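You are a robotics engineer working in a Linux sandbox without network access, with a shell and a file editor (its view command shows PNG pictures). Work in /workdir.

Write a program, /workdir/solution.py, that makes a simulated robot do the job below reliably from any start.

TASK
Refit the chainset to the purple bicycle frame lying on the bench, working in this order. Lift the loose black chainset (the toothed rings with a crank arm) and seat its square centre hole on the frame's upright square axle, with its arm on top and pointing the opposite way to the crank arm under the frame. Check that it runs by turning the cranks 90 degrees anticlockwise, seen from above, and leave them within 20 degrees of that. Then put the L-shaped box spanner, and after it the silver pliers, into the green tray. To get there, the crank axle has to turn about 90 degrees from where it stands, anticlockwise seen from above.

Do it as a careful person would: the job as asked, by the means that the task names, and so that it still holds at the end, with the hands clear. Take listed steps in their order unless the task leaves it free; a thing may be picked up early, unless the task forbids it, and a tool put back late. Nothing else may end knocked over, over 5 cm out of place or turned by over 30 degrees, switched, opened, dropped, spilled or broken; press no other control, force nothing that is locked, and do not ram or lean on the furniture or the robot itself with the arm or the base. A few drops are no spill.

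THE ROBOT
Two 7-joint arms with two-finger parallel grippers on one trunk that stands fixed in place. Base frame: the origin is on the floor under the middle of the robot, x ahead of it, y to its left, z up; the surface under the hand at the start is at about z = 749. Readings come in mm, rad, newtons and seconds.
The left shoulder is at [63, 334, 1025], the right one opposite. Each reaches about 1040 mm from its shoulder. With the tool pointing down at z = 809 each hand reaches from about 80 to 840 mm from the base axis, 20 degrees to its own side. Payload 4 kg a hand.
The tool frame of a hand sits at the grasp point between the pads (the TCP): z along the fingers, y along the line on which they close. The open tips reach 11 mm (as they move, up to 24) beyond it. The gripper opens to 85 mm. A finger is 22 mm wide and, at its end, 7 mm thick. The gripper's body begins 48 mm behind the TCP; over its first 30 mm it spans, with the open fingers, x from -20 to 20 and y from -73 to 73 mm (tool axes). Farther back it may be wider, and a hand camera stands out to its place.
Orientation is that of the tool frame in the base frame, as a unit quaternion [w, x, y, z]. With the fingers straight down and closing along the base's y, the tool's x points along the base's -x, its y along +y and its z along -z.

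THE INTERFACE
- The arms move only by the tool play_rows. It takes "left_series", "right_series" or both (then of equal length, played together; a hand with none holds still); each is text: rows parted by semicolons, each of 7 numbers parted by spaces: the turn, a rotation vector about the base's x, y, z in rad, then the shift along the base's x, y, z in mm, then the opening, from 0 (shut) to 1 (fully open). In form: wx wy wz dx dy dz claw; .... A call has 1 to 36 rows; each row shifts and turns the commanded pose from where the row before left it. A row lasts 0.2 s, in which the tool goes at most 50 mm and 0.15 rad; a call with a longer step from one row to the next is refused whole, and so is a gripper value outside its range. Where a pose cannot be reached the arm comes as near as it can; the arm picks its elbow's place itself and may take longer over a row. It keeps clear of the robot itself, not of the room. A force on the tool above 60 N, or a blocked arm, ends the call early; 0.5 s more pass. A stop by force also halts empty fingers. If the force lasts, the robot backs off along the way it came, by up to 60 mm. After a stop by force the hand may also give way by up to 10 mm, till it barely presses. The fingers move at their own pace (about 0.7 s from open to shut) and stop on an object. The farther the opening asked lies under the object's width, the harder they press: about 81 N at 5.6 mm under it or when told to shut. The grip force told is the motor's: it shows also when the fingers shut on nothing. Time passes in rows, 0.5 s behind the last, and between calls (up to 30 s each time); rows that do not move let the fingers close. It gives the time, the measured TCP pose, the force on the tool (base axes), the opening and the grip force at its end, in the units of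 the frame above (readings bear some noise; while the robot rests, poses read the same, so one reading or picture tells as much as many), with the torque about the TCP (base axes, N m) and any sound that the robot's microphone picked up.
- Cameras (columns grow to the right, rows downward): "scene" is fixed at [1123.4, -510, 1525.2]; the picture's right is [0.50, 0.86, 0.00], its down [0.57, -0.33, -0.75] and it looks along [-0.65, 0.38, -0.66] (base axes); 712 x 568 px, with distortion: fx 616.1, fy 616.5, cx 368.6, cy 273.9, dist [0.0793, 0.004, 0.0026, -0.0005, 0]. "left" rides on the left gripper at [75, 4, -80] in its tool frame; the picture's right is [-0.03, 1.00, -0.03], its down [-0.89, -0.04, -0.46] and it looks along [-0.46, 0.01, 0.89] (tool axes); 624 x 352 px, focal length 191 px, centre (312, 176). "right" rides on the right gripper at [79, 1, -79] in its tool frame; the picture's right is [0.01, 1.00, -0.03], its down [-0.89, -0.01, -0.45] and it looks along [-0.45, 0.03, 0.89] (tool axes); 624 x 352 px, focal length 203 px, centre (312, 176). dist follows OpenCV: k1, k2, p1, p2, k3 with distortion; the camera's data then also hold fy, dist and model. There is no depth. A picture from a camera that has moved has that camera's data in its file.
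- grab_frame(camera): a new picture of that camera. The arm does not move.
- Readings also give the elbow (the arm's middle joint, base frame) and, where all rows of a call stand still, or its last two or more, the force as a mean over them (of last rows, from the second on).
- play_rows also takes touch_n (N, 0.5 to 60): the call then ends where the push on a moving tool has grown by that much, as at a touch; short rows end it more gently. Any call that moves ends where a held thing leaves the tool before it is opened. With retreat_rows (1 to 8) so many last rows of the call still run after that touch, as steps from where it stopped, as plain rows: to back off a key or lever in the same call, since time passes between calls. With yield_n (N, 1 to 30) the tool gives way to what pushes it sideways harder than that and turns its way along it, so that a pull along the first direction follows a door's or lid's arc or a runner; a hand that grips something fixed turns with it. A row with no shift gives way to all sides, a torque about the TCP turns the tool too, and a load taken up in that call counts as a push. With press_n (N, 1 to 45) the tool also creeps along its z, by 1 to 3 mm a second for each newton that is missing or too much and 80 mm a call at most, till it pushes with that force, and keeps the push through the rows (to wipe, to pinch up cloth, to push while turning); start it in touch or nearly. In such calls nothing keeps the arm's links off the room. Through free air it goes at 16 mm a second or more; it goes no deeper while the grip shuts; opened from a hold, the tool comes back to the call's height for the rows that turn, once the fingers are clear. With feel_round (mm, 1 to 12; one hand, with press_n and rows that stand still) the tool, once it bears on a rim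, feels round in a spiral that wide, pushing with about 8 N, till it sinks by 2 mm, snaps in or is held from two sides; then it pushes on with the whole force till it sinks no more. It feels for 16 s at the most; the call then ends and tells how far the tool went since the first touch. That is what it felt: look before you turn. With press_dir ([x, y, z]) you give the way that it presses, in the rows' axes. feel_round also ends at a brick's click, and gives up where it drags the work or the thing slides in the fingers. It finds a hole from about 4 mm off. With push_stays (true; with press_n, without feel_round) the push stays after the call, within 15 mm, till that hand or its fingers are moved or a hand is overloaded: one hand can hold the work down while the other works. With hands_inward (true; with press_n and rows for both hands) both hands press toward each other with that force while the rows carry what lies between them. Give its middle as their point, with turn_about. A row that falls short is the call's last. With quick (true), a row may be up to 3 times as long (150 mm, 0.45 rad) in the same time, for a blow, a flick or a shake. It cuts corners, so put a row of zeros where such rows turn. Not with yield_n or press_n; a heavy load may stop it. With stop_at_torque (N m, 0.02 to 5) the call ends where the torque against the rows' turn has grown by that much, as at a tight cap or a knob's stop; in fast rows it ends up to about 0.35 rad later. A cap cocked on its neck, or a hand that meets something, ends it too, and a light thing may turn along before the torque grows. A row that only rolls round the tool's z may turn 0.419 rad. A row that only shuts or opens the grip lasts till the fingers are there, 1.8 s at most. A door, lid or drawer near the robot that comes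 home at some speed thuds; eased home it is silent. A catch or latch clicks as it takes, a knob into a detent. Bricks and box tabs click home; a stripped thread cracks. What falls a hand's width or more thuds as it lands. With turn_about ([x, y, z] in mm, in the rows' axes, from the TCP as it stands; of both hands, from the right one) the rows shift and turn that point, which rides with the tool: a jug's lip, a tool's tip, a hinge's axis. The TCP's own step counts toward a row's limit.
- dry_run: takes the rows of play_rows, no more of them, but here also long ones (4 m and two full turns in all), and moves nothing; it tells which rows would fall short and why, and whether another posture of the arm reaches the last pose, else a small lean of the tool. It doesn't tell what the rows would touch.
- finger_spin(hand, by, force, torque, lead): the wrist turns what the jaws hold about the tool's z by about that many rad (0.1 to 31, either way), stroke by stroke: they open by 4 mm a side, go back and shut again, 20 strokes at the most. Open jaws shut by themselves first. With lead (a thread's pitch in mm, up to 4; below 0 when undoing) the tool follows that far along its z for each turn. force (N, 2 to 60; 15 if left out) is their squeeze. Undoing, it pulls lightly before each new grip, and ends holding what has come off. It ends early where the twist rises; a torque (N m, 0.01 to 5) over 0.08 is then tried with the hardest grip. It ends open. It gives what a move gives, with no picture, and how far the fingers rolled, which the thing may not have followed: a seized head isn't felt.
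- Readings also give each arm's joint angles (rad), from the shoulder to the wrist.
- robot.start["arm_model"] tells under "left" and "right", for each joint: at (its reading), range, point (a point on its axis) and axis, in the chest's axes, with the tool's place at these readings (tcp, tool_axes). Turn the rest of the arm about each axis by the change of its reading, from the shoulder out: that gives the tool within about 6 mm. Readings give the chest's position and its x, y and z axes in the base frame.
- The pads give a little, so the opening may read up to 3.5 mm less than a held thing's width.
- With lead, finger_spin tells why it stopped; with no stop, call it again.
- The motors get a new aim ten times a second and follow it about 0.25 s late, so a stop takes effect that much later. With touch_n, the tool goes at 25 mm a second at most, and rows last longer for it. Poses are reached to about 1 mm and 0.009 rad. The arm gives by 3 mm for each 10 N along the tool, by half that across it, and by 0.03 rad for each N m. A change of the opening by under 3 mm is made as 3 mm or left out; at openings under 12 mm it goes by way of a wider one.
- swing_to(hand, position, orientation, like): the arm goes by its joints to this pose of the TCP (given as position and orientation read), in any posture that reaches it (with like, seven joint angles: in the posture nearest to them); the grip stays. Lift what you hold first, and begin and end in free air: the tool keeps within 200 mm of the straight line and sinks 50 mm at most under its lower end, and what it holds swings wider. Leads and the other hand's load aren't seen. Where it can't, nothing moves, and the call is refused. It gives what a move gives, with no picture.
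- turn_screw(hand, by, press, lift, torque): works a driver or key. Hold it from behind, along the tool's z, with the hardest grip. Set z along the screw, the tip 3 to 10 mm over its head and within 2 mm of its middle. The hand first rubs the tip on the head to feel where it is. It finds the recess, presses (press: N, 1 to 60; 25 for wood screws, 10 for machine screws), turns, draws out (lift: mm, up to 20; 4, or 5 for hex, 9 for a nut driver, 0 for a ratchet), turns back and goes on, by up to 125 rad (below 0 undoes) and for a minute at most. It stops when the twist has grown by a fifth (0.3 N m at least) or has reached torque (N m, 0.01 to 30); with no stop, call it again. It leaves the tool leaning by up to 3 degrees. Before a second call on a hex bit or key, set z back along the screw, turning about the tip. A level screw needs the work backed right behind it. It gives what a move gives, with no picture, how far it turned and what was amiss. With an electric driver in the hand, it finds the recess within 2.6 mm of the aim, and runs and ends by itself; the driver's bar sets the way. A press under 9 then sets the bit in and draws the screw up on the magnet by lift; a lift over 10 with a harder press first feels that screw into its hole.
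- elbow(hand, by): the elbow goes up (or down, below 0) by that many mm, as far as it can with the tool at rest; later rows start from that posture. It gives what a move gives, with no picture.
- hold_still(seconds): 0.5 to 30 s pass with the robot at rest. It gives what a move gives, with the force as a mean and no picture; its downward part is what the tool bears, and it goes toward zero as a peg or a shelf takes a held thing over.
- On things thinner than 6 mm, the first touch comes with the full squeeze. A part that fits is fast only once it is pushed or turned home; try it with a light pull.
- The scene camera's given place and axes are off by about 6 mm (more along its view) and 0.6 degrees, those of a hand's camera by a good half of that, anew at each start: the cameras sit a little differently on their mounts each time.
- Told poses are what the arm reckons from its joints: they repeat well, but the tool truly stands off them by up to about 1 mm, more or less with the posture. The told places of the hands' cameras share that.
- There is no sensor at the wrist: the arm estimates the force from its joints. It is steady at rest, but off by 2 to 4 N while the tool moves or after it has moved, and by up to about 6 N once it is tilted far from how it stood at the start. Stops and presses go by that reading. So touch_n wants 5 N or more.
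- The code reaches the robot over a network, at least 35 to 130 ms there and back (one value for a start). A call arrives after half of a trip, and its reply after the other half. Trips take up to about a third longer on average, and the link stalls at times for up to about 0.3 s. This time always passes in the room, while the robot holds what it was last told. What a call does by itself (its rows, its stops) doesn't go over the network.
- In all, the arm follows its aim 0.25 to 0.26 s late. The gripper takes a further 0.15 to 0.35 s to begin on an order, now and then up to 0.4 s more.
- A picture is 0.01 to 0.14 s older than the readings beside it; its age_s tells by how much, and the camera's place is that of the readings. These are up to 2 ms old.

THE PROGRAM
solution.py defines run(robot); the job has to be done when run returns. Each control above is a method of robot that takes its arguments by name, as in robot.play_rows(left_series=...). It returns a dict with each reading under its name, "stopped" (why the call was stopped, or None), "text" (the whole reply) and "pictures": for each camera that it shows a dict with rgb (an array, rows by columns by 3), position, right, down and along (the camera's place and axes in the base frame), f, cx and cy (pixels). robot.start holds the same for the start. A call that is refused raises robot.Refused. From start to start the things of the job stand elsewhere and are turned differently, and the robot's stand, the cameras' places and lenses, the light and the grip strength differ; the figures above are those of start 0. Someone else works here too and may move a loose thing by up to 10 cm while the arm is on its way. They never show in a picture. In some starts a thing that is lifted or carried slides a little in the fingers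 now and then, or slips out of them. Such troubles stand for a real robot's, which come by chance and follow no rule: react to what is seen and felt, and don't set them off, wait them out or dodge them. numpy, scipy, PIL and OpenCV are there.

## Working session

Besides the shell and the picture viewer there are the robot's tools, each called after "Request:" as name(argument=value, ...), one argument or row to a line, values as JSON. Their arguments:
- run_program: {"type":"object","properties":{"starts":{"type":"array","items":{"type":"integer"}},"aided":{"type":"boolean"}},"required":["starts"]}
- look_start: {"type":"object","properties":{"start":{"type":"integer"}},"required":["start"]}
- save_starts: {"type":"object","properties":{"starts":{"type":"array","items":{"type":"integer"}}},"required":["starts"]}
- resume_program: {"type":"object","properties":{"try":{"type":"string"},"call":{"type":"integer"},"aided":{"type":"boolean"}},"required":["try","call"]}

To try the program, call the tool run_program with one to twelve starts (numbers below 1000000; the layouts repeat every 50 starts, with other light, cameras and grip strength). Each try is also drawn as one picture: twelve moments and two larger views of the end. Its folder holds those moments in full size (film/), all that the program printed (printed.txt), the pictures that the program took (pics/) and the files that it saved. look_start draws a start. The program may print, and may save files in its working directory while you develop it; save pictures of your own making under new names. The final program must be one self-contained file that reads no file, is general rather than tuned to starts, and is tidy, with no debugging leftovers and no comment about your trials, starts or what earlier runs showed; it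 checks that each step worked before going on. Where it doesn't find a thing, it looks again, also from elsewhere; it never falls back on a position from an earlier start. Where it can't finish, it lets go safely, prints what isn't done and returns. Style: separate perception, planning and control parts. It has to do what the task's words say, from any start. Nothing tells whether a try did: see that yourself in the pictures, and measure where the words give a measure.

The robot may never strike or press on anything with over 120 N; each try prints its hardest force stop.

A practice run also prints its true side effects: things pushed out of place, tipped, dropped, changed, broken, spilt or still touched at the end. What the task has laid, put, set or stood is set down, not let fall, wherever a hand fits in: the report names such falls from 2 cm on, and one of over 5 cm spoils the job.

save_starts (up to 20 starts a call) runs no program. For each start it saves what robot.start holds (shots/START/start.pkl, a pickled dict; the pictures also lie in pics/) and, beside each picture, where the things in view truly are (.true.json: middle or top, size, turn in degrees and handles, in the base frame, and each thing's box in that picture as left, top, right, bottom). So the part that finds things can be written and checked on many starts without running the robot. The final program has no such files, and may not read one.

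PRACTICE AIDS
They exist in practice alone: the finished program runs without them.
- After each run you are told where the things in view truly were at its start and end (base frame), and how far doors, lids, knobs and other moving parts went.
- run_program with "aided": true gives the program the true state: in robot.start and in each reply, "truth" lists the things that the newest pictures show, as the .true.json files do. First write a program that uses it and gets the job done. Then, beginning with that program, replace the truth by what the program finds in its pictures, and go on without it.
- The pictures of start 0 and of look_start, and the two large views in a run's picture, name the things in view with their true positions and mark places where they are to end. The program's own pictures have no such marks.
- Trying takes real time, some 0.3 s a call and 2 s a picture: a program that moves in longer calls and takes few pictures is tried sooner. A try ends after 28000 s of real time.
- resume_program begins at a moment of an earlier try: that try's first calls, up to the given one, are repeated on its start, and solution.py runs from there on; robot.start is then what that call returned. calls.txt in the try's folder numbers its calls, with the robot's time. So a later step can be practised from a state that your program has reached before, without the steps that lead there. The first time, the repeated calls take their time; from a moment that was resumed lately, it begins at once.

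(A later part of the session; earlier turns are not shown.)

```bash
cd /workdir && wc -l src/* && cat src/d_planning.py
```

```text
   94 src/a_geometry.py
  241 src/b_shapes.py
  348 src/c_perception.py
  284 src/d_planning.py
  160 src/e_control.py
  448 src/f_job.py
   55 src/z_dev.py
 1630 total
# ======================================================================================
# Planning
# ======================================================================================

SHOULDERS = {"left": np.array([60.0, 330.0, 1025.0]), "right": np.array([60.0, -330.0, 1025.0])}
OTHER_ELBOW = {"left": np.array([225.0, -410.0, 1400.0]), "right": np.array([225.0, 410.0, 1400.0])}
ELBOW_ROOM = 230.0
UPPER_ARM, FOREARM, HAND_LENGTH = 420.0, 315.0, 310.0
WRIST_NEAREST, WRIST_FARTHEST = 275.0, 720.0
TWIST_LIMIT, BEND_LIMIT = 150.0, 115.0
LEAST_CLEARANCE, ROUTE_CLEARANCE, AMPLE_CLEARANCE = 10.0, 26.0, 35.0
EDGE_MARGIN = 65.0
HOVER = 90.0
HUB_GRIP_LIFT = 2.0
TOOL_GRIP_HEIGHT = 25.4


def wrist_offset(side, pose):
    return pose.p - HAND_LENGTH * pose.R[:, 2] - SHOULDERS[side]


def wrist_twist(side, pose):
    return wrap(pose.yaw - bearing(wrist_offset(side, pose)))


def elbow_offset(side, pose):
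    """About where the elbow is, from the shoulder, if it stands as high as it can."""
    wrist = wrist_offset(side, pose)
    span = np.linalg.norm(wrist)
    spread = np.arccos(min((UPPER_ARM ** 2 + span ** 2 - FOREARM ** 2) / (2 * UPPER_ARM * span), 1.0))
    pitch = np.arcsin(wrist[2] / span) + spread
    return UPPER_ARM * (np.cos(pitch) * direction(bearing(wrist)) + np.sin(pitch) * UP)


def wrist_bend(side, pose):
    forearm = wrist_offset(side, pose) - elbow_offset(side, pose)
    return np.degrees(np.arccos(np.clip(forearm @ pose.R[:, 2] / FOREARM, -1.0, 1.0)))


def reaches(side, *poses):
    return all(WRIST_NEAREST <= np.linalg.norm(wrist_offset(side, pose)) <= WRIST_FARTHEST
               and abs(wrist_twist(side, pose)) <= TWIST_LIMIT and wrist_bend(side, pose) <= BEND_LIMIT
               and np.hypot(*(SHOULDERS[side] + wrist_offset(side, pose) - OTHER_ELBOW[side])[:2]) >= ELBOW_ROOM
               for pose in poses)


def reaches_down_to(side, pose):
    return reaches(side, pose, pose.shifted(HOVER * UP))


def drawn_in(side, pose):
    """The pose, moved level toward the shoulder as far as it takes to reach it."""
    offset = wrist_offset(side, pose)
    excess = np.hypot(*offset[:2]) - np.sqrt(WRIST_FARTHEST ** 2 - offset[2] ** 2)
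    return pose.shifted(-max(excess, 0.0) * direction(bearing(offset)))


def interpolate(side, waypoints, pace):
    """Poses at most `pace` apart through the waypoints, turning the way that the wrist can."""
    poses = [waypoints[0]]
    for start, goal in zip(waypoints, waypoints[1:]):
        swing = wrap(bearing(wrist_offset(side, goal)) - bearing(wrist_offset(side, start)))
        turn = swing + wrist_twist(side, goal) - wrist_twist(side, start)
        lean = Rotation.from_matrix(about_z(-turn) @ goal.R @ start.R.T).as_rotvec()
        angle = abs(np.radians(turn)) + np.linalg.norm(lean)
        count = int(np.ceil(max(np.linalg.norm(goal.p - start.p) / pace, angle / 0.14)))
        poses += [Pose(start.p + t * (goal.p - start.p), about_z(t * turn) @ rotation(t * lean) @ start.R)
                  for t in np.linspace(0, 1, count + 1)[1:]]
    return poses


def clearance(body, pose, obstacles, rise=0.0):
    """The least gap between two sets of spheres, as the body moves up from the pose by `rise`."""
    centres = pose.apply(body[:, :3])
    above = obstacles[:, 2] - centres[:, 2:]
    distances = np.hypot(cdist(centres[:, :2], obstacles[:, :2]), above - np.clip(above, 0.0, rise))
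    return np.min(distances - obstacles[:, 3] - body[:, 3:], initial=np.inf)


def plan_gap(spheres, others):
    """The least gap between two sets of spheres, seen from above."""
    return (cdist(spheres[:, :2], others[:, :2]) - others[:, 3] - spheres[:, 3:]).min()


def crossings(side, rise, fall, tightest):
    """Level ways between two poses: the straight one, then those that swerve ever more toward the robot."""
    yield [rise, fall]
    for swerve, like, aside in itertools.product(range(0, 161, 20), (rise, tightest, fall), (0, 40, -40)):
        via = Pose(tightest.p + [-swerve, aside, 0], like.R)
        if reaches(side, via):
            yield [rise, via, fall]


def plan_route(side, start, goal, body, obstacles, heights):
    """Waypoints up, across and down, at the first of the heights at which there is room."""
    ends = [(end, clearance(body, end, obstacles)) for end in (start, goal)]

    def spare_room(pose, wanted=ROUTE_CLEARANCE):
        near_ends = [room - 4 + 0.2 * np.hypot(*(pose.p - end.p)[:2]) for end, room in ends]
        return clearance(body, pose, obstacles) - min(wanted, *near_ends)

    narrow = []
    for height in heights:
        height = max(height, start.p[2], goal.p[2])
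        rise, fall = (drawn_in(side, pose.at_height(height)) for pose in (start, goal))
        for crossing in crossings(side, rise, fall, min(interpolate(side, [rise, fall], 20), key=spare_room)):
            poses = interpolate(side, [start, *crossing, goal], 20)
            lack = -min(map(spare_room, poses))
            if lack <= 0:
                return [*crossing, goal]
            if all(spare_room(pose, LEAST_CLEARANCE) >= 0 for pose in poses):
                narrow.append((lack, [*crossing, goal]))
    return next((route for _, route in cheapest_first(narrow)), None)


def plan_lift(side, start, inward, on_bench, hemmed_in):
    """Waypoints that take a tool up and away from the bench's edge, which may be by the outermost known point."""
    step = max((on_bench @ inward).min() + EDGE_MARGIN - start.p @ inward, 0.0)
    raised = start.shifted((TRAY_HEIGHT + 15) * UP)
    return [raised if hemmed_in else start.shifted(12 * UP), drawn_in(side, raised.shifted(step * inward))]


def turned_about(pose, centre, angle):
    return Pose(centre + about_z(angle) @ (pose.p - centre), about_z(angle) @ pose.R)


def leverage(side, pose):
    """How far elbow, wrist and TCP together stand out from the shoulder, whose load goes with it."""
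    wrist = wrist_offset(side, pose)
    return (elbow_offset(side, pose) + wrist + pose.p - SHOULDERS[side]) @ direction(bearing(wrist))


def axle_viewpoints(side, on_axle):
    """Three places from which a hand, turned as given, sees the axle: behind, beside and above it."""
    def viewpoint(*offset):
        return drawn_in(side, on_axle.shifted(about_z(on_axle.yaw) @ offset))

    back = next((back for back in (130, 100, 70) if reaches(side, viewpoint(-back, 0, 100))), 40)
    return [viewpoint(-back, 0, 60), viewpoint(-40, -40, 60), viewpoint(0, 0, 50)]


def hub_grip(heading, tilt):
    """The hand in the chainset's frame, leaning, with the pads' corners on the sides of the hub."""
    axes = tool_axes(heading, tilt)
    corner = axes @ [-11.0, 0.0, fingertip_reach(HUB_WIDTH)]
    return Pose(-corner - (RING_FACE_DEPTH - HUB_GRIP_LIFT) * UP, axes)


def plan_hub_grip(chainset_poses, obstacles, carried):
    """The hand and grip that best hold the chainset in all these poses, or None.

    For carrying, the hand leans low: that spares the shoulder and limits how far the load can tip.
    """
    options = []
    for side, way, skew, tilt in itertools.product(SHOULDERS, (0, 180), range(-30, 31, 5), range(18, 47, 4)):
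        grip = hub_grip(way + skew, tilt)
        poses = [pose @ grip for pose in chainset_poses]
        if not reaches(side, *poses, *[pose.shifted(60 * UP) for pose in poses]):
            continue
        if max(pose.slope for pose in poses) > 65:
            continue
        strain = max(leverage(side, pose) for pose in poses) if carried else 0.0
        room = min(clearance(HAND_BODY[len(FINGERTIPS):], pose.shifted(25 * UP), obstacles, 40) for pose in poses)
        options.append((strain + 2 * abs(tilt - 34) + 0.5 * abs(skew) + crowding(room), side, grip))
    return next((option[1:] for option in cheapest_first(options)), None)


def plan_sidestep(chainset, obstacles):
    """The shortest level step after which nothing is in the way above the chainset."""
    steps = [length * direction(way) for length in range(0, 121, 20) for way in range(0, 360, 30)]
    return max(steps, key=lambda step: min(clearance(CHAINSET_BODY, chainset.shifted(step), obstacles, AXLE_HEIGHT),
                                           LEAST_CLEARANCE))


def tool_grips(hold):
    """The hand in a tool's frame, with the fingertips just off the bench, either way round."""
    return [Pose([hold, 0, TOOL_GRIP_HEIGHT], tool_axes(heading)) for heading in (0, 180)]


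def loaded_hand(load, grip):
    return np.vstack([HAND_BODY, placed(load, grip.inverse())])


def footprint(load, grip):
    return np.vstack([load, placed(FINGERTIPS, grip)])


def cheapest_first(options):
    return sorted((option for option in options if option[0] < np.inf), key=lambda option: option[0])


def crowding(room):
    return max(AMPLE_CLEARANCE - room, 0.0) ** 2 / 5 if room >= LEAST_CLEARANCE else np.inf


def tray_places(side, load, grip, tray, obstacles):
    """The cost and pose of each place in the tray where this hand can lay what it holds."""
    obstacles = obstacles[(np.abs(tray.inverse().apply(obstacles[:, :3])[:, :2]) < TRAY_HALF + 90).all(axis=1)]
    body, places = loaded_hand(load, grip), []
    for yaw in (0, 180, 12, -12, 168, -168, 25, -25, 155, -155):
        turned = placed(footprint(load, grip), Pose([0, 0, 0], about_z(yaw)))
        low = (turned[:, 3:] - turned[:, :2]).max(axis=0) - TRAY_HALF + TRAY_WALL
        high = TRAY_HALF - TRAY_WALL - (turned[:, 3:] + turned[:, :2]).max(axis=0)
        for spot in itertools.product(range(-96, 97, 12), range(-45, 46, 5)):
            margin = min(*(spot - low), *(high - spot))
            if margin < 8:
                continue
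            place = tray @ Pose([*spot, TRAY_FLOOR], about_z(yaw))
            if reaches_down_to(side, place @ grip):
                cost = (2 * max(16 - margin, 0) + 0.1 * abs(spot[0]) + 0.3 * abs(wrap(2 * yaw))
                        + crowding(clearance(body, place @ grip, obstacles, HOVER)))
                places.append((cost, place))
    return cheapest_first(places)


def plan_tray_place(side, load, yaw, grip, tray, obstacles, neighbours):
    """The cost and pose of the best place, beside the other tool, for a load that now lies at this yaw.

    `neighbours` lists the cost and the spheres of each place where the other lies or may be laid.
    """
    best = (np.inf, None)
    places = cheapest_first((cost + 0.06 * abs(wrap(place.yaw - yaw)), place)
                            for cost, place in tray_places(side, load, grip, tray, obstacles))
    for own_cost, place in places:
        tool, tips = placed(load, place), placed(FINGERTIPS, place @ grip)
        for other_cost, other in neighbours:
            if own_cost + other_cost >= best[0]:
                break
            cost = (own_cost + other_cost + 5 * np.clip(10 - plan_gap(tool, other), 0, 12)
                    + 10 * max(4 - plan_gap(tips, other), 0))
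            best = (cost, place) if cost < best[0] else best
    return best


def places_to_keep_free(tool, tray, obstacles):
    """Where a tool may be laid later, in the form that plan_tray_place takes as neighbours."""
    load = tool_body(tool.shapes[0])
    places = cheapest_first(place for side, grip in itertools.product(SHOULDERS, tool_grips(tool.holds[0]))
                            for place in tray_places(side, load, grip, tray, obstacles))
    return [(cost, placed(load, place)) for cost, place in places[:400]]


def possible_picks(hold, pose, obstacles):
    """The cost, hand and grip of each way to take a tool where it lies."""
    picks = []
    for side, grip in itertools.product(SHOULDERS, tool_grips(hold)):
        if reaches_down_to(side, pose @ grip):
            cost = crowding(clearance(HAND_BODY, pose @ grip, obstacles, HOVER))
            picks.append((cost + 0.03 * abs(wrist_twist(side, pose @ grip)), side, grip))
    return cheapest_first(picks)


def plan_handover_place(side, grip, load, on_bench, clutter, obstacles):
    """The roomiest place that both hands reach, well inside the points known to be on the bench."""
    borders, options = ConvexHull(on_bench[:, :2], qhull_options="QJ").equations, []
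    for x, y in itertools.product(range(260, 720, 20), range(-360, 361, 20)):
        margin = -(borders @ [x, y, 1]).max()
        for yaw in range(0, 360, 30) if margin > 0 else ():
            place = Pose([x, y, on_bench[0, 2]], about_z(yaw))
            if reaches_down_to(side, place @ grip):
                gap = plan_gap(placed(footprint(load, grip), place), clutter)
                options.append((max(130 - gap, 0) ** 2 + 4 * max(50 - margin, 0) ** 2, place))
    for _, place in cheapest_first(options):
        if (any(other != side and cost < 5 for cost, other, _ in possible_picks(grip.p[0], place, obstacles))
                and clearance(loaded_hand(load, grip), place @ grip, obstacles, HOVER) > AMPLE_CLEARANCE):
            return place
    return None


def beyond_rim(tray, sighting):
    """How far each point of a tool's outline lies outside the tray, seen from above."""
    points = (tray.inverse() @ sighting.pose).apply(outline_points(sighting.shape))
    return (np.abs(points[:, :2]) - TRAY_HALF).max(axis=1)


def lies_in(tray, sighting):
    return beyond_rim(tray, sighting).max() < 2


def has_finger_room(tray, pose, hold, others):
    """Whether the fingers, taking a tool in the tray, keep clear of its walls and of the others in it."""
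    sweep = placed(balls(FINGERTIPS), tray.inverse() @ pose @ tool_grips(hold)[0])
    return ((np.abs(sweep[:, :2]) + sweep[:, 3:] < TRAY_HALF - TRAY_WALL).all()
            and all(plan_gap(sweep, other) > -4 for other in others))
```

```bash
cd /workdir && cat src/e_control.py src/f_job.py
```

```text
# ======================================================================================
# Control
# ======================================================================================

FULLY_OPEN = 85.0
ROWS_PER_CALL = 36
STILL = np.zeros(6)


class Setback(Exception):
    """A step did not work out; it may on another try."""


class Obstructed(Setback):
    """The fingers came down on something beside the thing that they were to take."""


class Hand:
    """One arm with its gripper and camera. Both hands share the dict of latest readings."""

    def __init__(self, robot, side, readings):
        self.robot, self.side, self.readings = robot, side, readings
        self.gap = FULLY_OPEN
        self.camera_error = np.zeros(3)
        self.taken_from = None
        self.sounds = ""

    def reading(self, name):
        return self.readings[f"{self.side}_{name}"]

    @property
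    def pose(self):
        w, x, y, z = self.reading("orientation")
        return Pose(self.reading("position"), Rotation.from_quat([x, y, z, w]).as_matrix())

    @property
    def opening(self):
        return self.reading("opening")

    @property
    def is_holding(self):
        return self.gap == 0 and self.opening > 4

    @property
    def is_pushed(self):
        x, y, z = self.reading("contact_force")
        return np.linalg.norm([x, y, max(z, 0.0)]) > 15

    @property
    def is_contorted(self):
        """Whether the wrist is bent backward, or a joint has rolled nearly to its end."""
        joints = np.degrees(self.reading("joint angles"))
        return joints[5] < 0 or (np.abs(joints[2::2]) > (110, 130, 170)).any()

    def look(self, scale=1.0):
        picture = self.robot.grab_frame(camera=self.side)["pictures"][self.side]
        view = View(picture, self.pose.R @ self.camera_error, scale)
        view.hide([self.pose.apply(block) for block in gripper_blocks(self.opening)])
        return view

    def true_up(self, shift):
        """Take it that what the camera sees from here truly lies this much farther on."""
        self.camera_error += self.pose.R.T @ shift

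    def play(self, steps, **options):
        """Play steps of (turn, shift); returns why they were stopped, if they were."""
        rows = [" ".join(f"{value:.5f}" for value in (*step, self.gap / FULLY_OPEN)) for step in steps]
        for first in range(0, len(rows), ROWS_PER_CALL):
            series = {f"{self.side}_series": "; ".join(rows[first:first + ROWS_PER_CALL])}
            try:
                reply = self.robot.play_rows(**series, **options)
            except self.robot.Refused as refusal:
                raise Setback(f"a move was refused: {refusal}") from refusal
            self.readings.update(reply)
            self.sounds += str(reply.get("heard", ""))
            if reply["stopped"]:
                return reply["stopped"]
        return None

    def follow(self, poses, **options):
        steps = [np.r_[a.turn_to(b), b.p - a.p] for a, b in zip(poses, poses[1:])]
        return self.play(steps + [STILL], **options)

    def move(self, *waypoints, pace=45.0):
        """Go through free air, and make sure of arriving."""
        for _ in range(3):
            stop = self.follow(interpolate(self.side, [self.pose, *waypoints], pace))
            if stop:
                raise Setback(f"the {self.side} arm stopped: {stop}")
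            if self.is_pushed:
                raise Setback(f"the {self.side} arm has met something")
            waypoints = waypoints[-1:]
            if self.pose.is_near(waypoints[0], 3.5, 1.5) or not self.pose.is_near(waypoints[0], 80, 40):
                break
        if not self.pose.is_near(waypoints[0], 8, 3):
            raise Setback(f"the {self.side} arm fell short of its goal")

    def swing(self, goal, posture):
        """Go to a pose and leave the arm in a posture like the given one."""
        try:
            x, y, z, w = Rotation.from_matrix(goal.R).as_quat().tolist()
            self.readings.update(self.robot.swing_to(hand=self.side, position=goal.p.tolist(),
                                                     orientation=[w, x, y, z], like=list(posture)))
        except self.robot.Refused:
            pass
        if not self.pose.is_near(goal, 8, 3):
            self.move(goal)

    def unwind(self):
        """Roll the wrist to the middle of its range."""
        roll = self.reading("joint angles")[6] * (-1 if self.side == "left" else 1)
        count = int(abs(roll) / 0.35) + 1
        self.play([np.r_[self.pose.R[:, 2] * roll / count, 0, 0, 0]] * count)

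    def rise(self, height, pace=30.0):
        self.move(drawn_in(self.side, self.pose.shifted(height * UP)), pace=pace)

    def touch_down(self, expected, force, beyond=30.0):
        """Go down, slowly near the expected pose, until something is felt; False if nothing is."""
        for threshold in (force, force + 4):
            slow_from = expected.at_height(min(self.pose.p[2], expected.p[2] + 9))
            poses = (interpolate(self.side, [self.pose, slow_from], 4.5)
                     + interpolate(self.side, [slow_from, expected.shifted(-beyond * UP)], 2.0)[1:])
            was_holding = self.is_holding
            if not self.follow(poses, touch_n=threshold):
                return False
            if was_holding and not self.is_holding:
                raise Setback("the load left the fingers on the way down")
            if self.pose.p[2] < expected.p[2] + 8:
                break
        return True

    def press_down(self, force, seconds, **options):
        self.play([STILL] * round(5 * seconds), press_n=force, press_dir=[0, 0, -1], **options)

    def set_gap(self, gap):
        self.gap = gap
        self.play([STILL] * 2)

    def grasp(self, expected, gap, widths, lift):
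        """Feel for the surface beside a thing with the open fingers, lift off it and shut them."""
        self.set_gap(gap)
        if not self.touch_down(expected.shifted(-lift * UP), 6):
            raise Setback("the fingers felt nothing where the thing was seen")
        if self.pose.p[2] > expected.p[2] + 18:
            raise Obstructed("the fingers met something on the way down")
        self.play([np.r_[0, 0, 0, lift * UP]])
        self.set_gap(0)
        if not widths[0] <= self.opening <= widths[1]:
            raise Setback(f"the fingers shut to {self.opening:.0f} mm, which does not fit the thing")

    def release(self):
        """Open just enough, and draw the fingers up and away."""
        self.taken_from = None
        if self.gap == 0:
            self.set_gap(min(self.opening + 16, FULLY_OPEN))
        self.rise(HOVER)
        self.set_gap(FULLY_OPEN)


# ======================================================================================
# The job
# ======================================================================================

TRIES = 12
QUARTER_TURN = 92.0
CARRY_LOW, CARRY_HIGH = 115.0, 290.0
HANDOVER_COST = 40.0
OVER_AXLE = 62.0
ENGAGED = HUB_DEPTH - 9.0


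def station(side, x, y, z, heading, tilt):
    return side, Pose([x, y, z], tool_axes(heading, tilt))


# Where the hands wait, and the places from which they look for things.
REST = dict([station("left", 500, 560, 1150, 0, 0), station("right", 500, -560, 1150, 0, 0)])
REST_POSTURE = (-0.45, 0.45, 0.0, 1.0, 0.0, 1.7, 0.45)
FRAME_STATIONS = [station("left", 600, 240, 1130, -90, 27), station("left", 620, 100, 1120, -40, 27),
                  station("left", 620, 300, 1120, 0, 27)]
CHAINSET_STATIONS = [station("left", 570, -60, 1100, -75, 27), station("left", 560, 40, 1130, -20, 20),
                     station("right", 600, -300, 1120, 0, 20), station("right", 480, -250, 1120, 0, 0)]
TRAY_STATIONS = [("left", REST["left"]), station("left", 540, 280, 1150, 0, 0),
                 station("left", 450, 200, 1150, -70, 0), station("left", 450, 450, 1150, 80, 0)]
TOOL_STATIONS = [("right", REST["right"]), station("left", 500, 150, 1120, 0, 0),
                 station("right", 450, -250, 1060, 0, 0), station("right", 620, -400, 1080, 0, 20),
                 station("right", 400, -600, 1060, -90, 0), station("right", 450, -100, 1080, 90, 0),
                 station("left", 420, 420, 1080, 90, 0), station("left", 620, 100, 1120, -20, 20)]


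class Job:
    """The steps of the task, and what is known so far about where things are."""

    def __init__(self, robot):
        readings = dict(robot.start)
        self.hands = {side: Hand(robot, side, readings) for side in SHOULDERS}
        self.bench = BENCH_GUESS
        self.frame = self.seat = self.cranks = self.tray = None
        self.first_yaw = None
        self.found, self.stowed = {}, {}
        self.holds_blocked = Counter()
        self.tool_lifted = False

    # ---- Getting about

    def obstacles(self):
        parts = [np.empty((0, 4))]
        if self.frame:
            parts.append(placed(FRAME_BODY, self.frame))
        if self.seat:
            parts.append(placed(LOWER_CRANK_BODY, (self.cranks or self.seat) @ HALF_TURN))
        if self.cranks:
            parts.append(placed(CHAINSET_BODY, self.cranks))
        return np.vstack(parts)

    def on_bench(self):
        """Points that are known to be on the bench."""
        return np.array([pose.at_height(self.bench).p for pose in (self.frame, self.tray, *self.found.values())])

    def route(self, side, start, goal, body, heights):
        route = plan_route(side, start, goal, body, self.obstacles(), self.bench + np.array(heights))
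        if route is None:
            raise Setback("there is no clear way for the hand")
        return route

    def travel(self, hand, goal):
        """Take an empty hand to a pose round the obstacles, once the other one is out of its way."""
        for other in self.hands.values():
            if other is not hand and goal is not REST[hand.side]:
                self.travel(other, REST[other.side])
                self.straighten(other)
        if goal is not REST[hand.side] or not hand.pose.is_near(goal, 8, 3):
            heights = [CARRY_LOW, CARRY_HIGH] if hand.pose.is_near(goal, 150, 180) else [CARRY_HIGH]
            hand.move(*self.route(hand.side, hand.pose, goal, HAND_BODY, heights))

    def search(self, name, stations, see, enough=0.0):
        """Look from one station after another until the thing is seen well enough."""
        def look_from(side, pose):
            self.travel(self.hands[side], pose)
            return see(self.hands[side].look())

        sighting = best_of(filter(None, itertools.starmap(look_from, stations)), enough)
        if not sighting:
            raise Setback(f"the {name} is nowhere to be seen")
        return sighting

    def put_back(self, hand):
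        """Set the load down where it came from or, failing that, on whatever lies below."""
        above = hand.taken_from.shifted(40 * UP)
        try:
            hand.move(*[drawn_in(hand.side, pose.at_height(self.bench + CARRY_HIGH))
                        for pose in (hand.pose, above)], above, pace=25.0)
            hand.touch_down(hand.taken_from, 12)
        except Setback:
            if hand.is_holding:
                hand.touch_down(hand.pose.at_height(self.bench + 25), 12)

    def let_go(self):
        """Put back whatever is held, and lift the open hands clear."""
        for hand in self.hands.values():
            with contextlib.suppress(Setback):
                hand.set_gap(hand.gap)
                if hand.is_holding and hand.taken_from:
                    self.put_back(hand)
            with contextlib.suppress(Setback):
                if hand.gap < FULLY_OPEN:
                    hand.release()
            with contextlib.suppress(Setback):
                self.straighten(hand)

    def straighten(self, hand):
        """Swing an arm that is contorted, or rests with its elbow inward, to its resting posture."""
        if hand.is_contorted or hand.pose.is_near(REST[hand.side], 8, 3) and abs(hand.reading("elbow")[1]) < 370:
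            with contextlib.suppress(Setback):
                hand.rise(max(self.bench + CARRY_HIGH + 40 - hand.pose.p[2], 0.0))
            if hand.pose.p[2] > self.bench + CARRY_HIGH - 20:
                hand.swing(REST[hand.side], REST_POSTURE)

    def get_ready(self):
        for side in ("right", "left"):
            self.hands[side].unwind()
        self.hands["right"].swing(REST["right"], REST_POSTURE)

    def withdraw(self):
        for side, hand in self.hands.items():
            self.travel(hand, REST[side])

    # ---- The chainset

    def measure_axle(self, hand, axes):
        """Find the axle with the hand held as it will be for seating, and true up the camera."""
        heading, views = bearing(axes[:, 0]), []
        for pose in axle_viewpoints(hand.side, Pose(self.frame.p, axes)):
            self.travel(hand, pose)
            views.append(hand.look())
        axle = see_axle(views, self.frame)
        if not axle:
            self.frame = None
            raise Setback("the axle is not where the frame was seen")

        # An error in the camera's place turns with the hand, while the axle stays put.
        first = refine(views[-1:], AXLE, axle.pose, (0, 1), (2, 1.5))
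        self.move_seat(first @ HALF_TURN)
        for angle in (90, -90, 60, -60, 45, -45):
            if reaches(hand.side, turned_about(hand.pose, first.p, angle)):
                upright = drawn_in(hand.side, Pose(first.p + 80 * UP, tool_axes(heading + angle / 2, 25)))
                hand.move(upright, turned_about(hand.pose, first.p, angle))
                second = locate([hand.look()], AXLE, first, (20, 20), 0.7, [0], (0, 1), 1)
                _note("second", angle, second)
                if credible(second, 0.45):
                    shift = np.linalg.pinv(about_z(-angle) - np.eye(3)) @ (second.pose.p - first.p)
                    hand.true_up(shift)
                    self.move_seat(second.pose.shifted(shift) @ HALF_TURN)
                hand.move(upright)
                break
        if self.first_yaw is None:
            self.first_yaw = self.seat.yaw

    def move_seat(self, seat):
        self.seat, self.frame = seat, Pose(seat.p, self.frame.R)
        self.bench = seat.p[2] - AXLE_HEIGHT

    def choose_hub_grip(self, poses, carried):
        choice = plan_hub_grip(poses, placed(FRAME_BODY, self.frame), carried)
        if choice is None:
            raise Setback("the chainset is out of reach")
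        return self.hands[choice[0]], choice[1]

    def sight_hub(self, hand, grip, chainset):
        """Take a last look from just above the hub."""
        self.travel(hand, chainset.shifted(45 * UP) @ grip)
        seen = see_chainset_closely(hand.look(), CHAINSET_SEATED if self.cranks else CHAINSET_NEAR, chainset)
        if not seen or not seen.pose.is_near(chainset, 35, 20) or not reaches(hand.side, seen.pose @ grip):
            raise Setback("the chainset is no longer where it was seen")
        return seen.pose

    def grasp_hub(self, hand, grip, chainset):
        hand.move(chainset.shifted(30 * UP) @ grip)
        hand.grasp(chainset @ grip, HUB_WIDTH + 17, (HUB_WIDTH - 3, HUB_WIDTH + 3), HUB_GRIP_LIFT)

    def grasp_on_axle(self, poses):
        """Take hold of the chainset where it sits on the axle, whose place trues up the camera."""
        hand, grip = self.choose_hub_grip(poses, carried=False)
        chainset = self.sight_hub(hand, grip, self.cranks)
        if not hand.camera_error.any():
            hand.true_up(self.seat.p - chainset.p)
            chainset = Pose(self.seat.p, chainset.R)
        self.move_seat(Pose(chainset.p, self.seat.R).at_height(self.seat.p[2]))
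        self.cranks = Pose(self.seat.p, about_z(chainset.yaw))
        self.grasp_hub(hand, grip, self.cranks.at_height(chainset.p[2]))
        return hand, grip

    def held_chainset(self, hand, grip, model):
        """Where the chainset in the hand is, by the camera."""
        seen = hand.is_holding and see_chainset_closely(hand.look(), model, hand.pose @ grip.inverse())
        if not seen:
            raise Setback("the chainset is no longer in the fingers as it was taken")
        return seen.pose

    def is_on_axle(self, chainset, proud, aside=6.0):
        offset = chainset.p - self.seat.p
        return np.hypot(*offset[:2]) < aside and -aside < offset[2] < proud and chainset.slope < 6

    def lift_chainset(self, chainset):
        """Measure the axle, then take the chainset by its hub and lift it higher than that."""
        seat = self.seat or self.frame @ Pose([0, 0, 0], about_z(88))
        hand, grip = self.choose_hub_grip([chainset, seat], carried=True)
        self.measure_axle(hand, (seat @ grip).R)
        if not self.seat.is_near(seat, 60, 12):
            raise Setback("the axle stands so that the chainset needs another grip")
        chainset = self.sight_hub(hand, grip, chainset)
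        self.grasp_hub(hand, grip, chainset)
        hand.taken_from = hand.pose

        # The height that the fingers have felt is truer than the one that the camera gave.
        rise = (hand.pose.p - (chainset @ grip).p) * UP
        hand.true_up(rise)
        self.move_seat(self.seat.shifted(rise))

        lifted = hand.pose.shifted(40 * UP)
        clear = lifted.shifted(plan_sidestep(chainset.shifted(40 * UP), placed(FRAME_BODY, self.frame)))
        height = max((self.seat.shifted(OVER_AXLE * UP) @ grip).p[2], clear.p[2])
        hand.move(hand.pose.shifted(10 * UP), lifted, clear, drawn_in(hand.side, clear.at_height(height)), pace=25.0)
        return hand, grip

    def bring_over_axle(self, hand, grip):
        """Carry the chainset across, higher if it is tipping in the jaws; returns the grip as it is now."""
        chainset = self.held_chainset(hand, grip, CHAINSET_NEAR)
        grip = chainset.inverse() @ hand.pose
        above = self.seat.shifted((OVER_AXLE + 50 * ramp(chainset.slope, 2, 8)) * UP)
        hand.move(*[drawn_in(hand.side, pose @ grip) for pose in (chainset.at_height(above.p[2]), above)], pace=25.0)
        return self.held_chainset(hand, grip, CHAINSET_NEAR).inverse() @ hand.pose

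    def lower_onto_axle(self, hand, grip):
        """Line the hole up with the axle by eye and slide it down; returns the grip as it is now."""
        for attempt in range(3):
            for height in (52, 40):
                hand.move(self.seat.shifted(height * UP) @ grip, pace=12.0)
                grip = self.held_chainset(hand, grip, CHAINSET_NEAR).inverse() @ hand.pose
            hand.follow(interpolate(hand.side, [hand.pose, self.seat.shifted(36 * UP) @ grip], 12.0))
            hand.touch_down(self.seat.shifted(2 * UP) @ grip, 8, beyond=8)
            if attempt and not self.is_on_axle(hand.pose @ grip.inverse(), ENGAGED):
                hand.press_down(15, 2, feel_round=4)
            if self.is_on_axle(hand.pose @ grip.inverse(), ENGAGED):
                self.cranks, hand.taken_from = self.seat, None
                return grip
            lifted = hand.pose.at_height((self.seat.shifted(52 * UP) @ grip).p[2])
            if hand.follow(interpolate(hand.side, [hand.pose, lifted], 4.0), touch_n=32):
                hand.taken_from = None
                raise Setback("the chainset is caught on the axle")
        raise Setback("the chainset does not go down onto the axle")

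    def press_home(self, hand, grip):
        for _ in range(2):
            hand.press_down(44, 3)
            hand.press_down(6, 2)
            if "snap" in hand.sounds:
                break
        chainset = self.held_chainset(hand, grip, CHAINSET_SEATED)
        _note("seated", hand.sounds, chainset.p - self.seat.p)
        if not self.is_on_axle(chainset, 4):
            raise Setback("the chainset is not home on the axle")
        self.cranks = Pose(self.seat.p, about_z(chainset.yaw))
        hand.release()

    def fit_chainset(self):
        self.frame = self.frame or self.search("frame", FRAME_STATIONS, see_frame).pose
        chainset = self.search("chainset", CHAINSET_STATIONS, lambda view: see_chainset(view, self.bench), 0.75).pose
        if self.seat and self.is_on_axle(chainset, HUB_DEPTH, aside=20):
            self.cranks = Pose(self.seat.p, about_z(chainset.yaw))
            self.press_home(*self.grasp_on_axle([self.cranks]))
        else:
            self.cranks = None
            hand, grip = self.lift_chainset(chainset)
            grip = self.bring_over_axle(hand, grip)
            self.press_home(hand, self.lower_onto_axle(hand, grip))

    def turn_cranks(self):
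        def arc(pose):
            angle = wrap(self.first_yaw + QUARTER_TURN - self.cranks.yaw)
            return [turned_about(pose, self.seat.p, part * angle) for part in np.linspace(0, 1, 25)]

        hand, _ = self.grasp_on_axle(arc(self.cranks)[::8])
        start = hand.pose
        hand.follow(arc(start))
        self.cranks = turned_about(self.cranks, self.seat.p, wrap(hand.pose.yaw - start.yaw))
        hand.release()
        seen = see_chainset_closely(hand.look(), CHAINSET_SEATED, self.cranks)
        if not seen or not self.is_on_axle(seen.pose, 8, aside=20):
            raise Setback("the chainset is not seen on the axle after the turn")
        self.cranks = Pose(self.seat.p, about_z(seen.pose.yaw))
        _note("turned", wrap(self.cranks.yaw - self.first_yaw), seen.pose.p - self.seat.p)
        if abs(wrap(self.cranks.yaw - self.first_yaw - QUARTER_TURN)) > 8:
            raise Setback("the cranks did not follow the hand all the way")

    # ---- The tools

    def find_tray(self):
        """Find the tray, and measure its place from nearly straight above."""
        def see(view):
            return see_tray(view.behind(self.obstacles(), 8), self.bench)

        x, y, _ = (self.tray or self.search("tray", TRAY_STATIONS, see).pose).p
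        above = station("left", np.clip(x, 420, 540), np.clip(y + 60, 0, 560), 1130, 0, 0)
        self.tray = self.search("tray", [above, *TRAY_STATIONS], see).pose

    def picks(self, tool, sighting):
        """The ways to take a tool, at another place along it after each grasp that was blocked."""
        holds = [hold for hold in np.roll(tool.holds, -self.holds_blocked[tool.name])
                 if not lies_in(self.tray, sighting)
                 or has_finger_room(self.tray, sighting.pose, hold, self.stowed.values())]
        return next(filter(None, (possible_picks(hold, sighting.pose, self.obstacles()) for hold in holds)), [])

    def neighbours(self, tool):
        """Where the other tool lies in the tray or, if it isn't there yet, where it may go."""
        other = SILVER_PLIERS if tool is BOX_SPANNER else BOX_SPANNER
        if other.name in self.stowed:
            return [(0.0, placed(self.stowed[other.name], self.tray))]
        return places_to_keep_free(other, self.tray, self.obstacles())

    def plan_transfer(self, tool, sighting, load):
        """Choose the hand, the grip and the place; no place means that the other hand takes over."""
        picks = self.picks(tool, sighting)
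        if not picks:
            raise Setback(f"no hand can get at the {tool.name}")
        obstacles, neighbours, options = self.obstacles(), self.neighbours(tool), []
        for side, grip in itertools.product(SHOULDERS, tool_grips(picks[0][2].p[0])):
            cost, place = plan_tray_place(side, load, sighting.pose.yaw, grip, self.tray, obstacles, neighbours)
            options += [(cost + pick_cost, side, grip, place) for pick_cost, picker, pick in picks
                        if picker == side and pick.is_near(grip, 1, 1)]
            options += [(cost + pick_cost + HANDOVER_COST, picker, pick, None)
                        for pick_cost, picker, pick in picks if picker != side]
        if not cheapest_first(options):
            raise Setback("no hand can get into the tray")
        return cheapest_first(options)[0][1:]

    def plan_handover(self, load, hand, grip):
        """Look for a bare patch of bench that both hands reach."""
        on_bench = self.on_bench()
        middle = on_bench[1:].mean(axis=0)
        self.travel(hand, drawn_in(hand.side, Pose(middle + [50, 0, 330], tool_axes(0))))
        clutter = see_clutter(hand.look(), middle)
        place = plan_handover_place(hand.side, grip, load, on_bench, clutter, self.obstacles())
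        if place is None:
            raise Setback("there is no bare place that both hands reach")
        return place

    def grasp_tool(self, tool, sighting, hand, grip):
        width = max(width_at(model, grip.p[0]) for model in (sighting.shape, tool.shapes[0]))
        hand.move(sighting.pose.shifted(45 * UP) @ grip)
        try:
            hand.grasp(sighting.pose @ grip, min(width + 26, FULLY_OPEN), (6, width + 17), 3.5)
        except Obstructed:
            self.holds_blocked[tool.name] += 1
            raise
        hand.taken_from, self.tool_lifted = hand.pose, True

    def take_tool(self, tool, sighting, hand, grip):
        """Take a last look from just above the tool, follow it if it has been moved, and grasp it."""
        for _ in range(3):
            if not reaches_down_to(hand.side, sighting.pose @ grip):
                break
            self.travel(hand, sighting.pose.shifted(60 * UP) @ grip)
            expected, sighting = sighting, see_tool_closely(hand.look(scale=0.5), tool, sighting.pose)
            if not sighting:
                break
            if sighting.pose.is_near(expected.pose, 25, 12):
                self.grasp_tool(tool, sighting, hand, grip)
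                return
        raise Setback(f"the {tool.name} is no longer where it was seen")

    def carry(self, hand, sighting, goal, body):
        by_tray = beyond_rim(self.tray, sighting).min() < EDGE_MARGIN
        lift = plan_lift(hand.side, hand.pose, self.frame.R[:, 0], self.on_bench(), by_tray)
        hand.move(*lift, *self.route(hand.side, lift[-1], goal, body, [CARRY_LOW, CARRY_HIGH]), pace=30.0)

    def lay_down(self, hand, grip, place):
        hand.move(place.shifted(55 * UP) @ grip, pace=20.0)
        touched = hand.touch_down(place @ grip, 8)
        if not touched or hand.pose.p[2] > (place @ grip).p[2] + TRAY_HEIGHT - 8:
            raise Setback("the tool did not come down where it should")
        self.tool_lifted = False
        hand.release()

    def transfer(self, tool, sighting):
        """Move a tool into the tray, or to where the other hand can; returns how it lies there."""
        load = tool_body(tool.squeezed or sighting.shape)
        side, grip, place = self.plan_transfer(tool, sighting, load)
        hand, into_tray = self.hands[side], place is not None
        place = place or self.plan_handover(load, hand, grip)
        self.take_tool(on_green(tool) if lies_in(self.tray, sighting) else tool, sighting, hand, grip)
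        self.carry(hand, sighting, place.shifted(HOVER * UP) @ grip, loaded_hand(load, grip))
        if into_tray:
            tray = see_tray_closely(hand.look(), self.tray)
            if not tray or not tray.pose.is_near(self.tray, 20, 6):
                raise Setback("the tray is no longer where it was seen")
            place, self.tray = tray.pose @ self.tray.inverse() @ place, tray.pose
        self.lay_down(hand, grip, place)
        return see_tool_closely(hand.look(scale=0.5), on_green(tool) if into_tray else tool, place)

    def stow(self, tool):
        """Get a tool into the tray. One that fell in is taken up and set down, if the fingers fit."""
        def see(view):
            view = view.behind(np.vstack([self.obstacles(), *[placed(body, self.tray)
                                                              for body in self.stowed.values()]]), 9)
            seen = see_tool(view, tool, self.bench)
            if seen and not lies_in(self.tray, seen) and self.picks(tool, seen):
                return seen
            return see_tool_in_tray(view, tool, self.tray)

        self.find_tray()
        sighting = None
        for _ in range(4):
            sighting = sighting or self.search(tool.name, TOOL_STATIONS, see)
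            fell, self.tool_lifted = self.tool_lifted, False
            if lies_in(self.tray, sighting) and not (fell and self.picks(tool, sighting)):
                self.stowed[tool.name] = placed(tool_body(sighting.shape), self.tray.inverse() @ sighting.pose)
                return
            self.found.setdefault(tool.name, sighting.pose)
            sighting = self.transfer(tool, sighting)
        raise Setback(f"the {tool.name} does not stay in the tray")

    # ---- The whole

    def carry_out(self, step):
        for _ in range(TRIES):
            try:
                step()
                return True
            except Setback as setback:
                print(f"Setback: {setback}")
                self.let_go()
        return False


def run(robot):
    job = Job(robot)
    steps = [("getting the arms ready", job.get_ready),
             ("seating the chainset", job.fit_chainset),
             ("turning the cranks", job.turn_cranks),
             ("putting the box spanner into the tray", lambda: job.stow(BOX_SPANNER)),
             ("putting the pliers into the tray", lambda: job.stow(SILVER_PLIERS))]
    while steps and job.carry_out(steps[0][1]):
        print(f"Done: {steps.pop(0)[0]}")
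    for name, _ in steps:
        print(f"NOT done: {name}")
    job.carry_out(job.withdraw)
```

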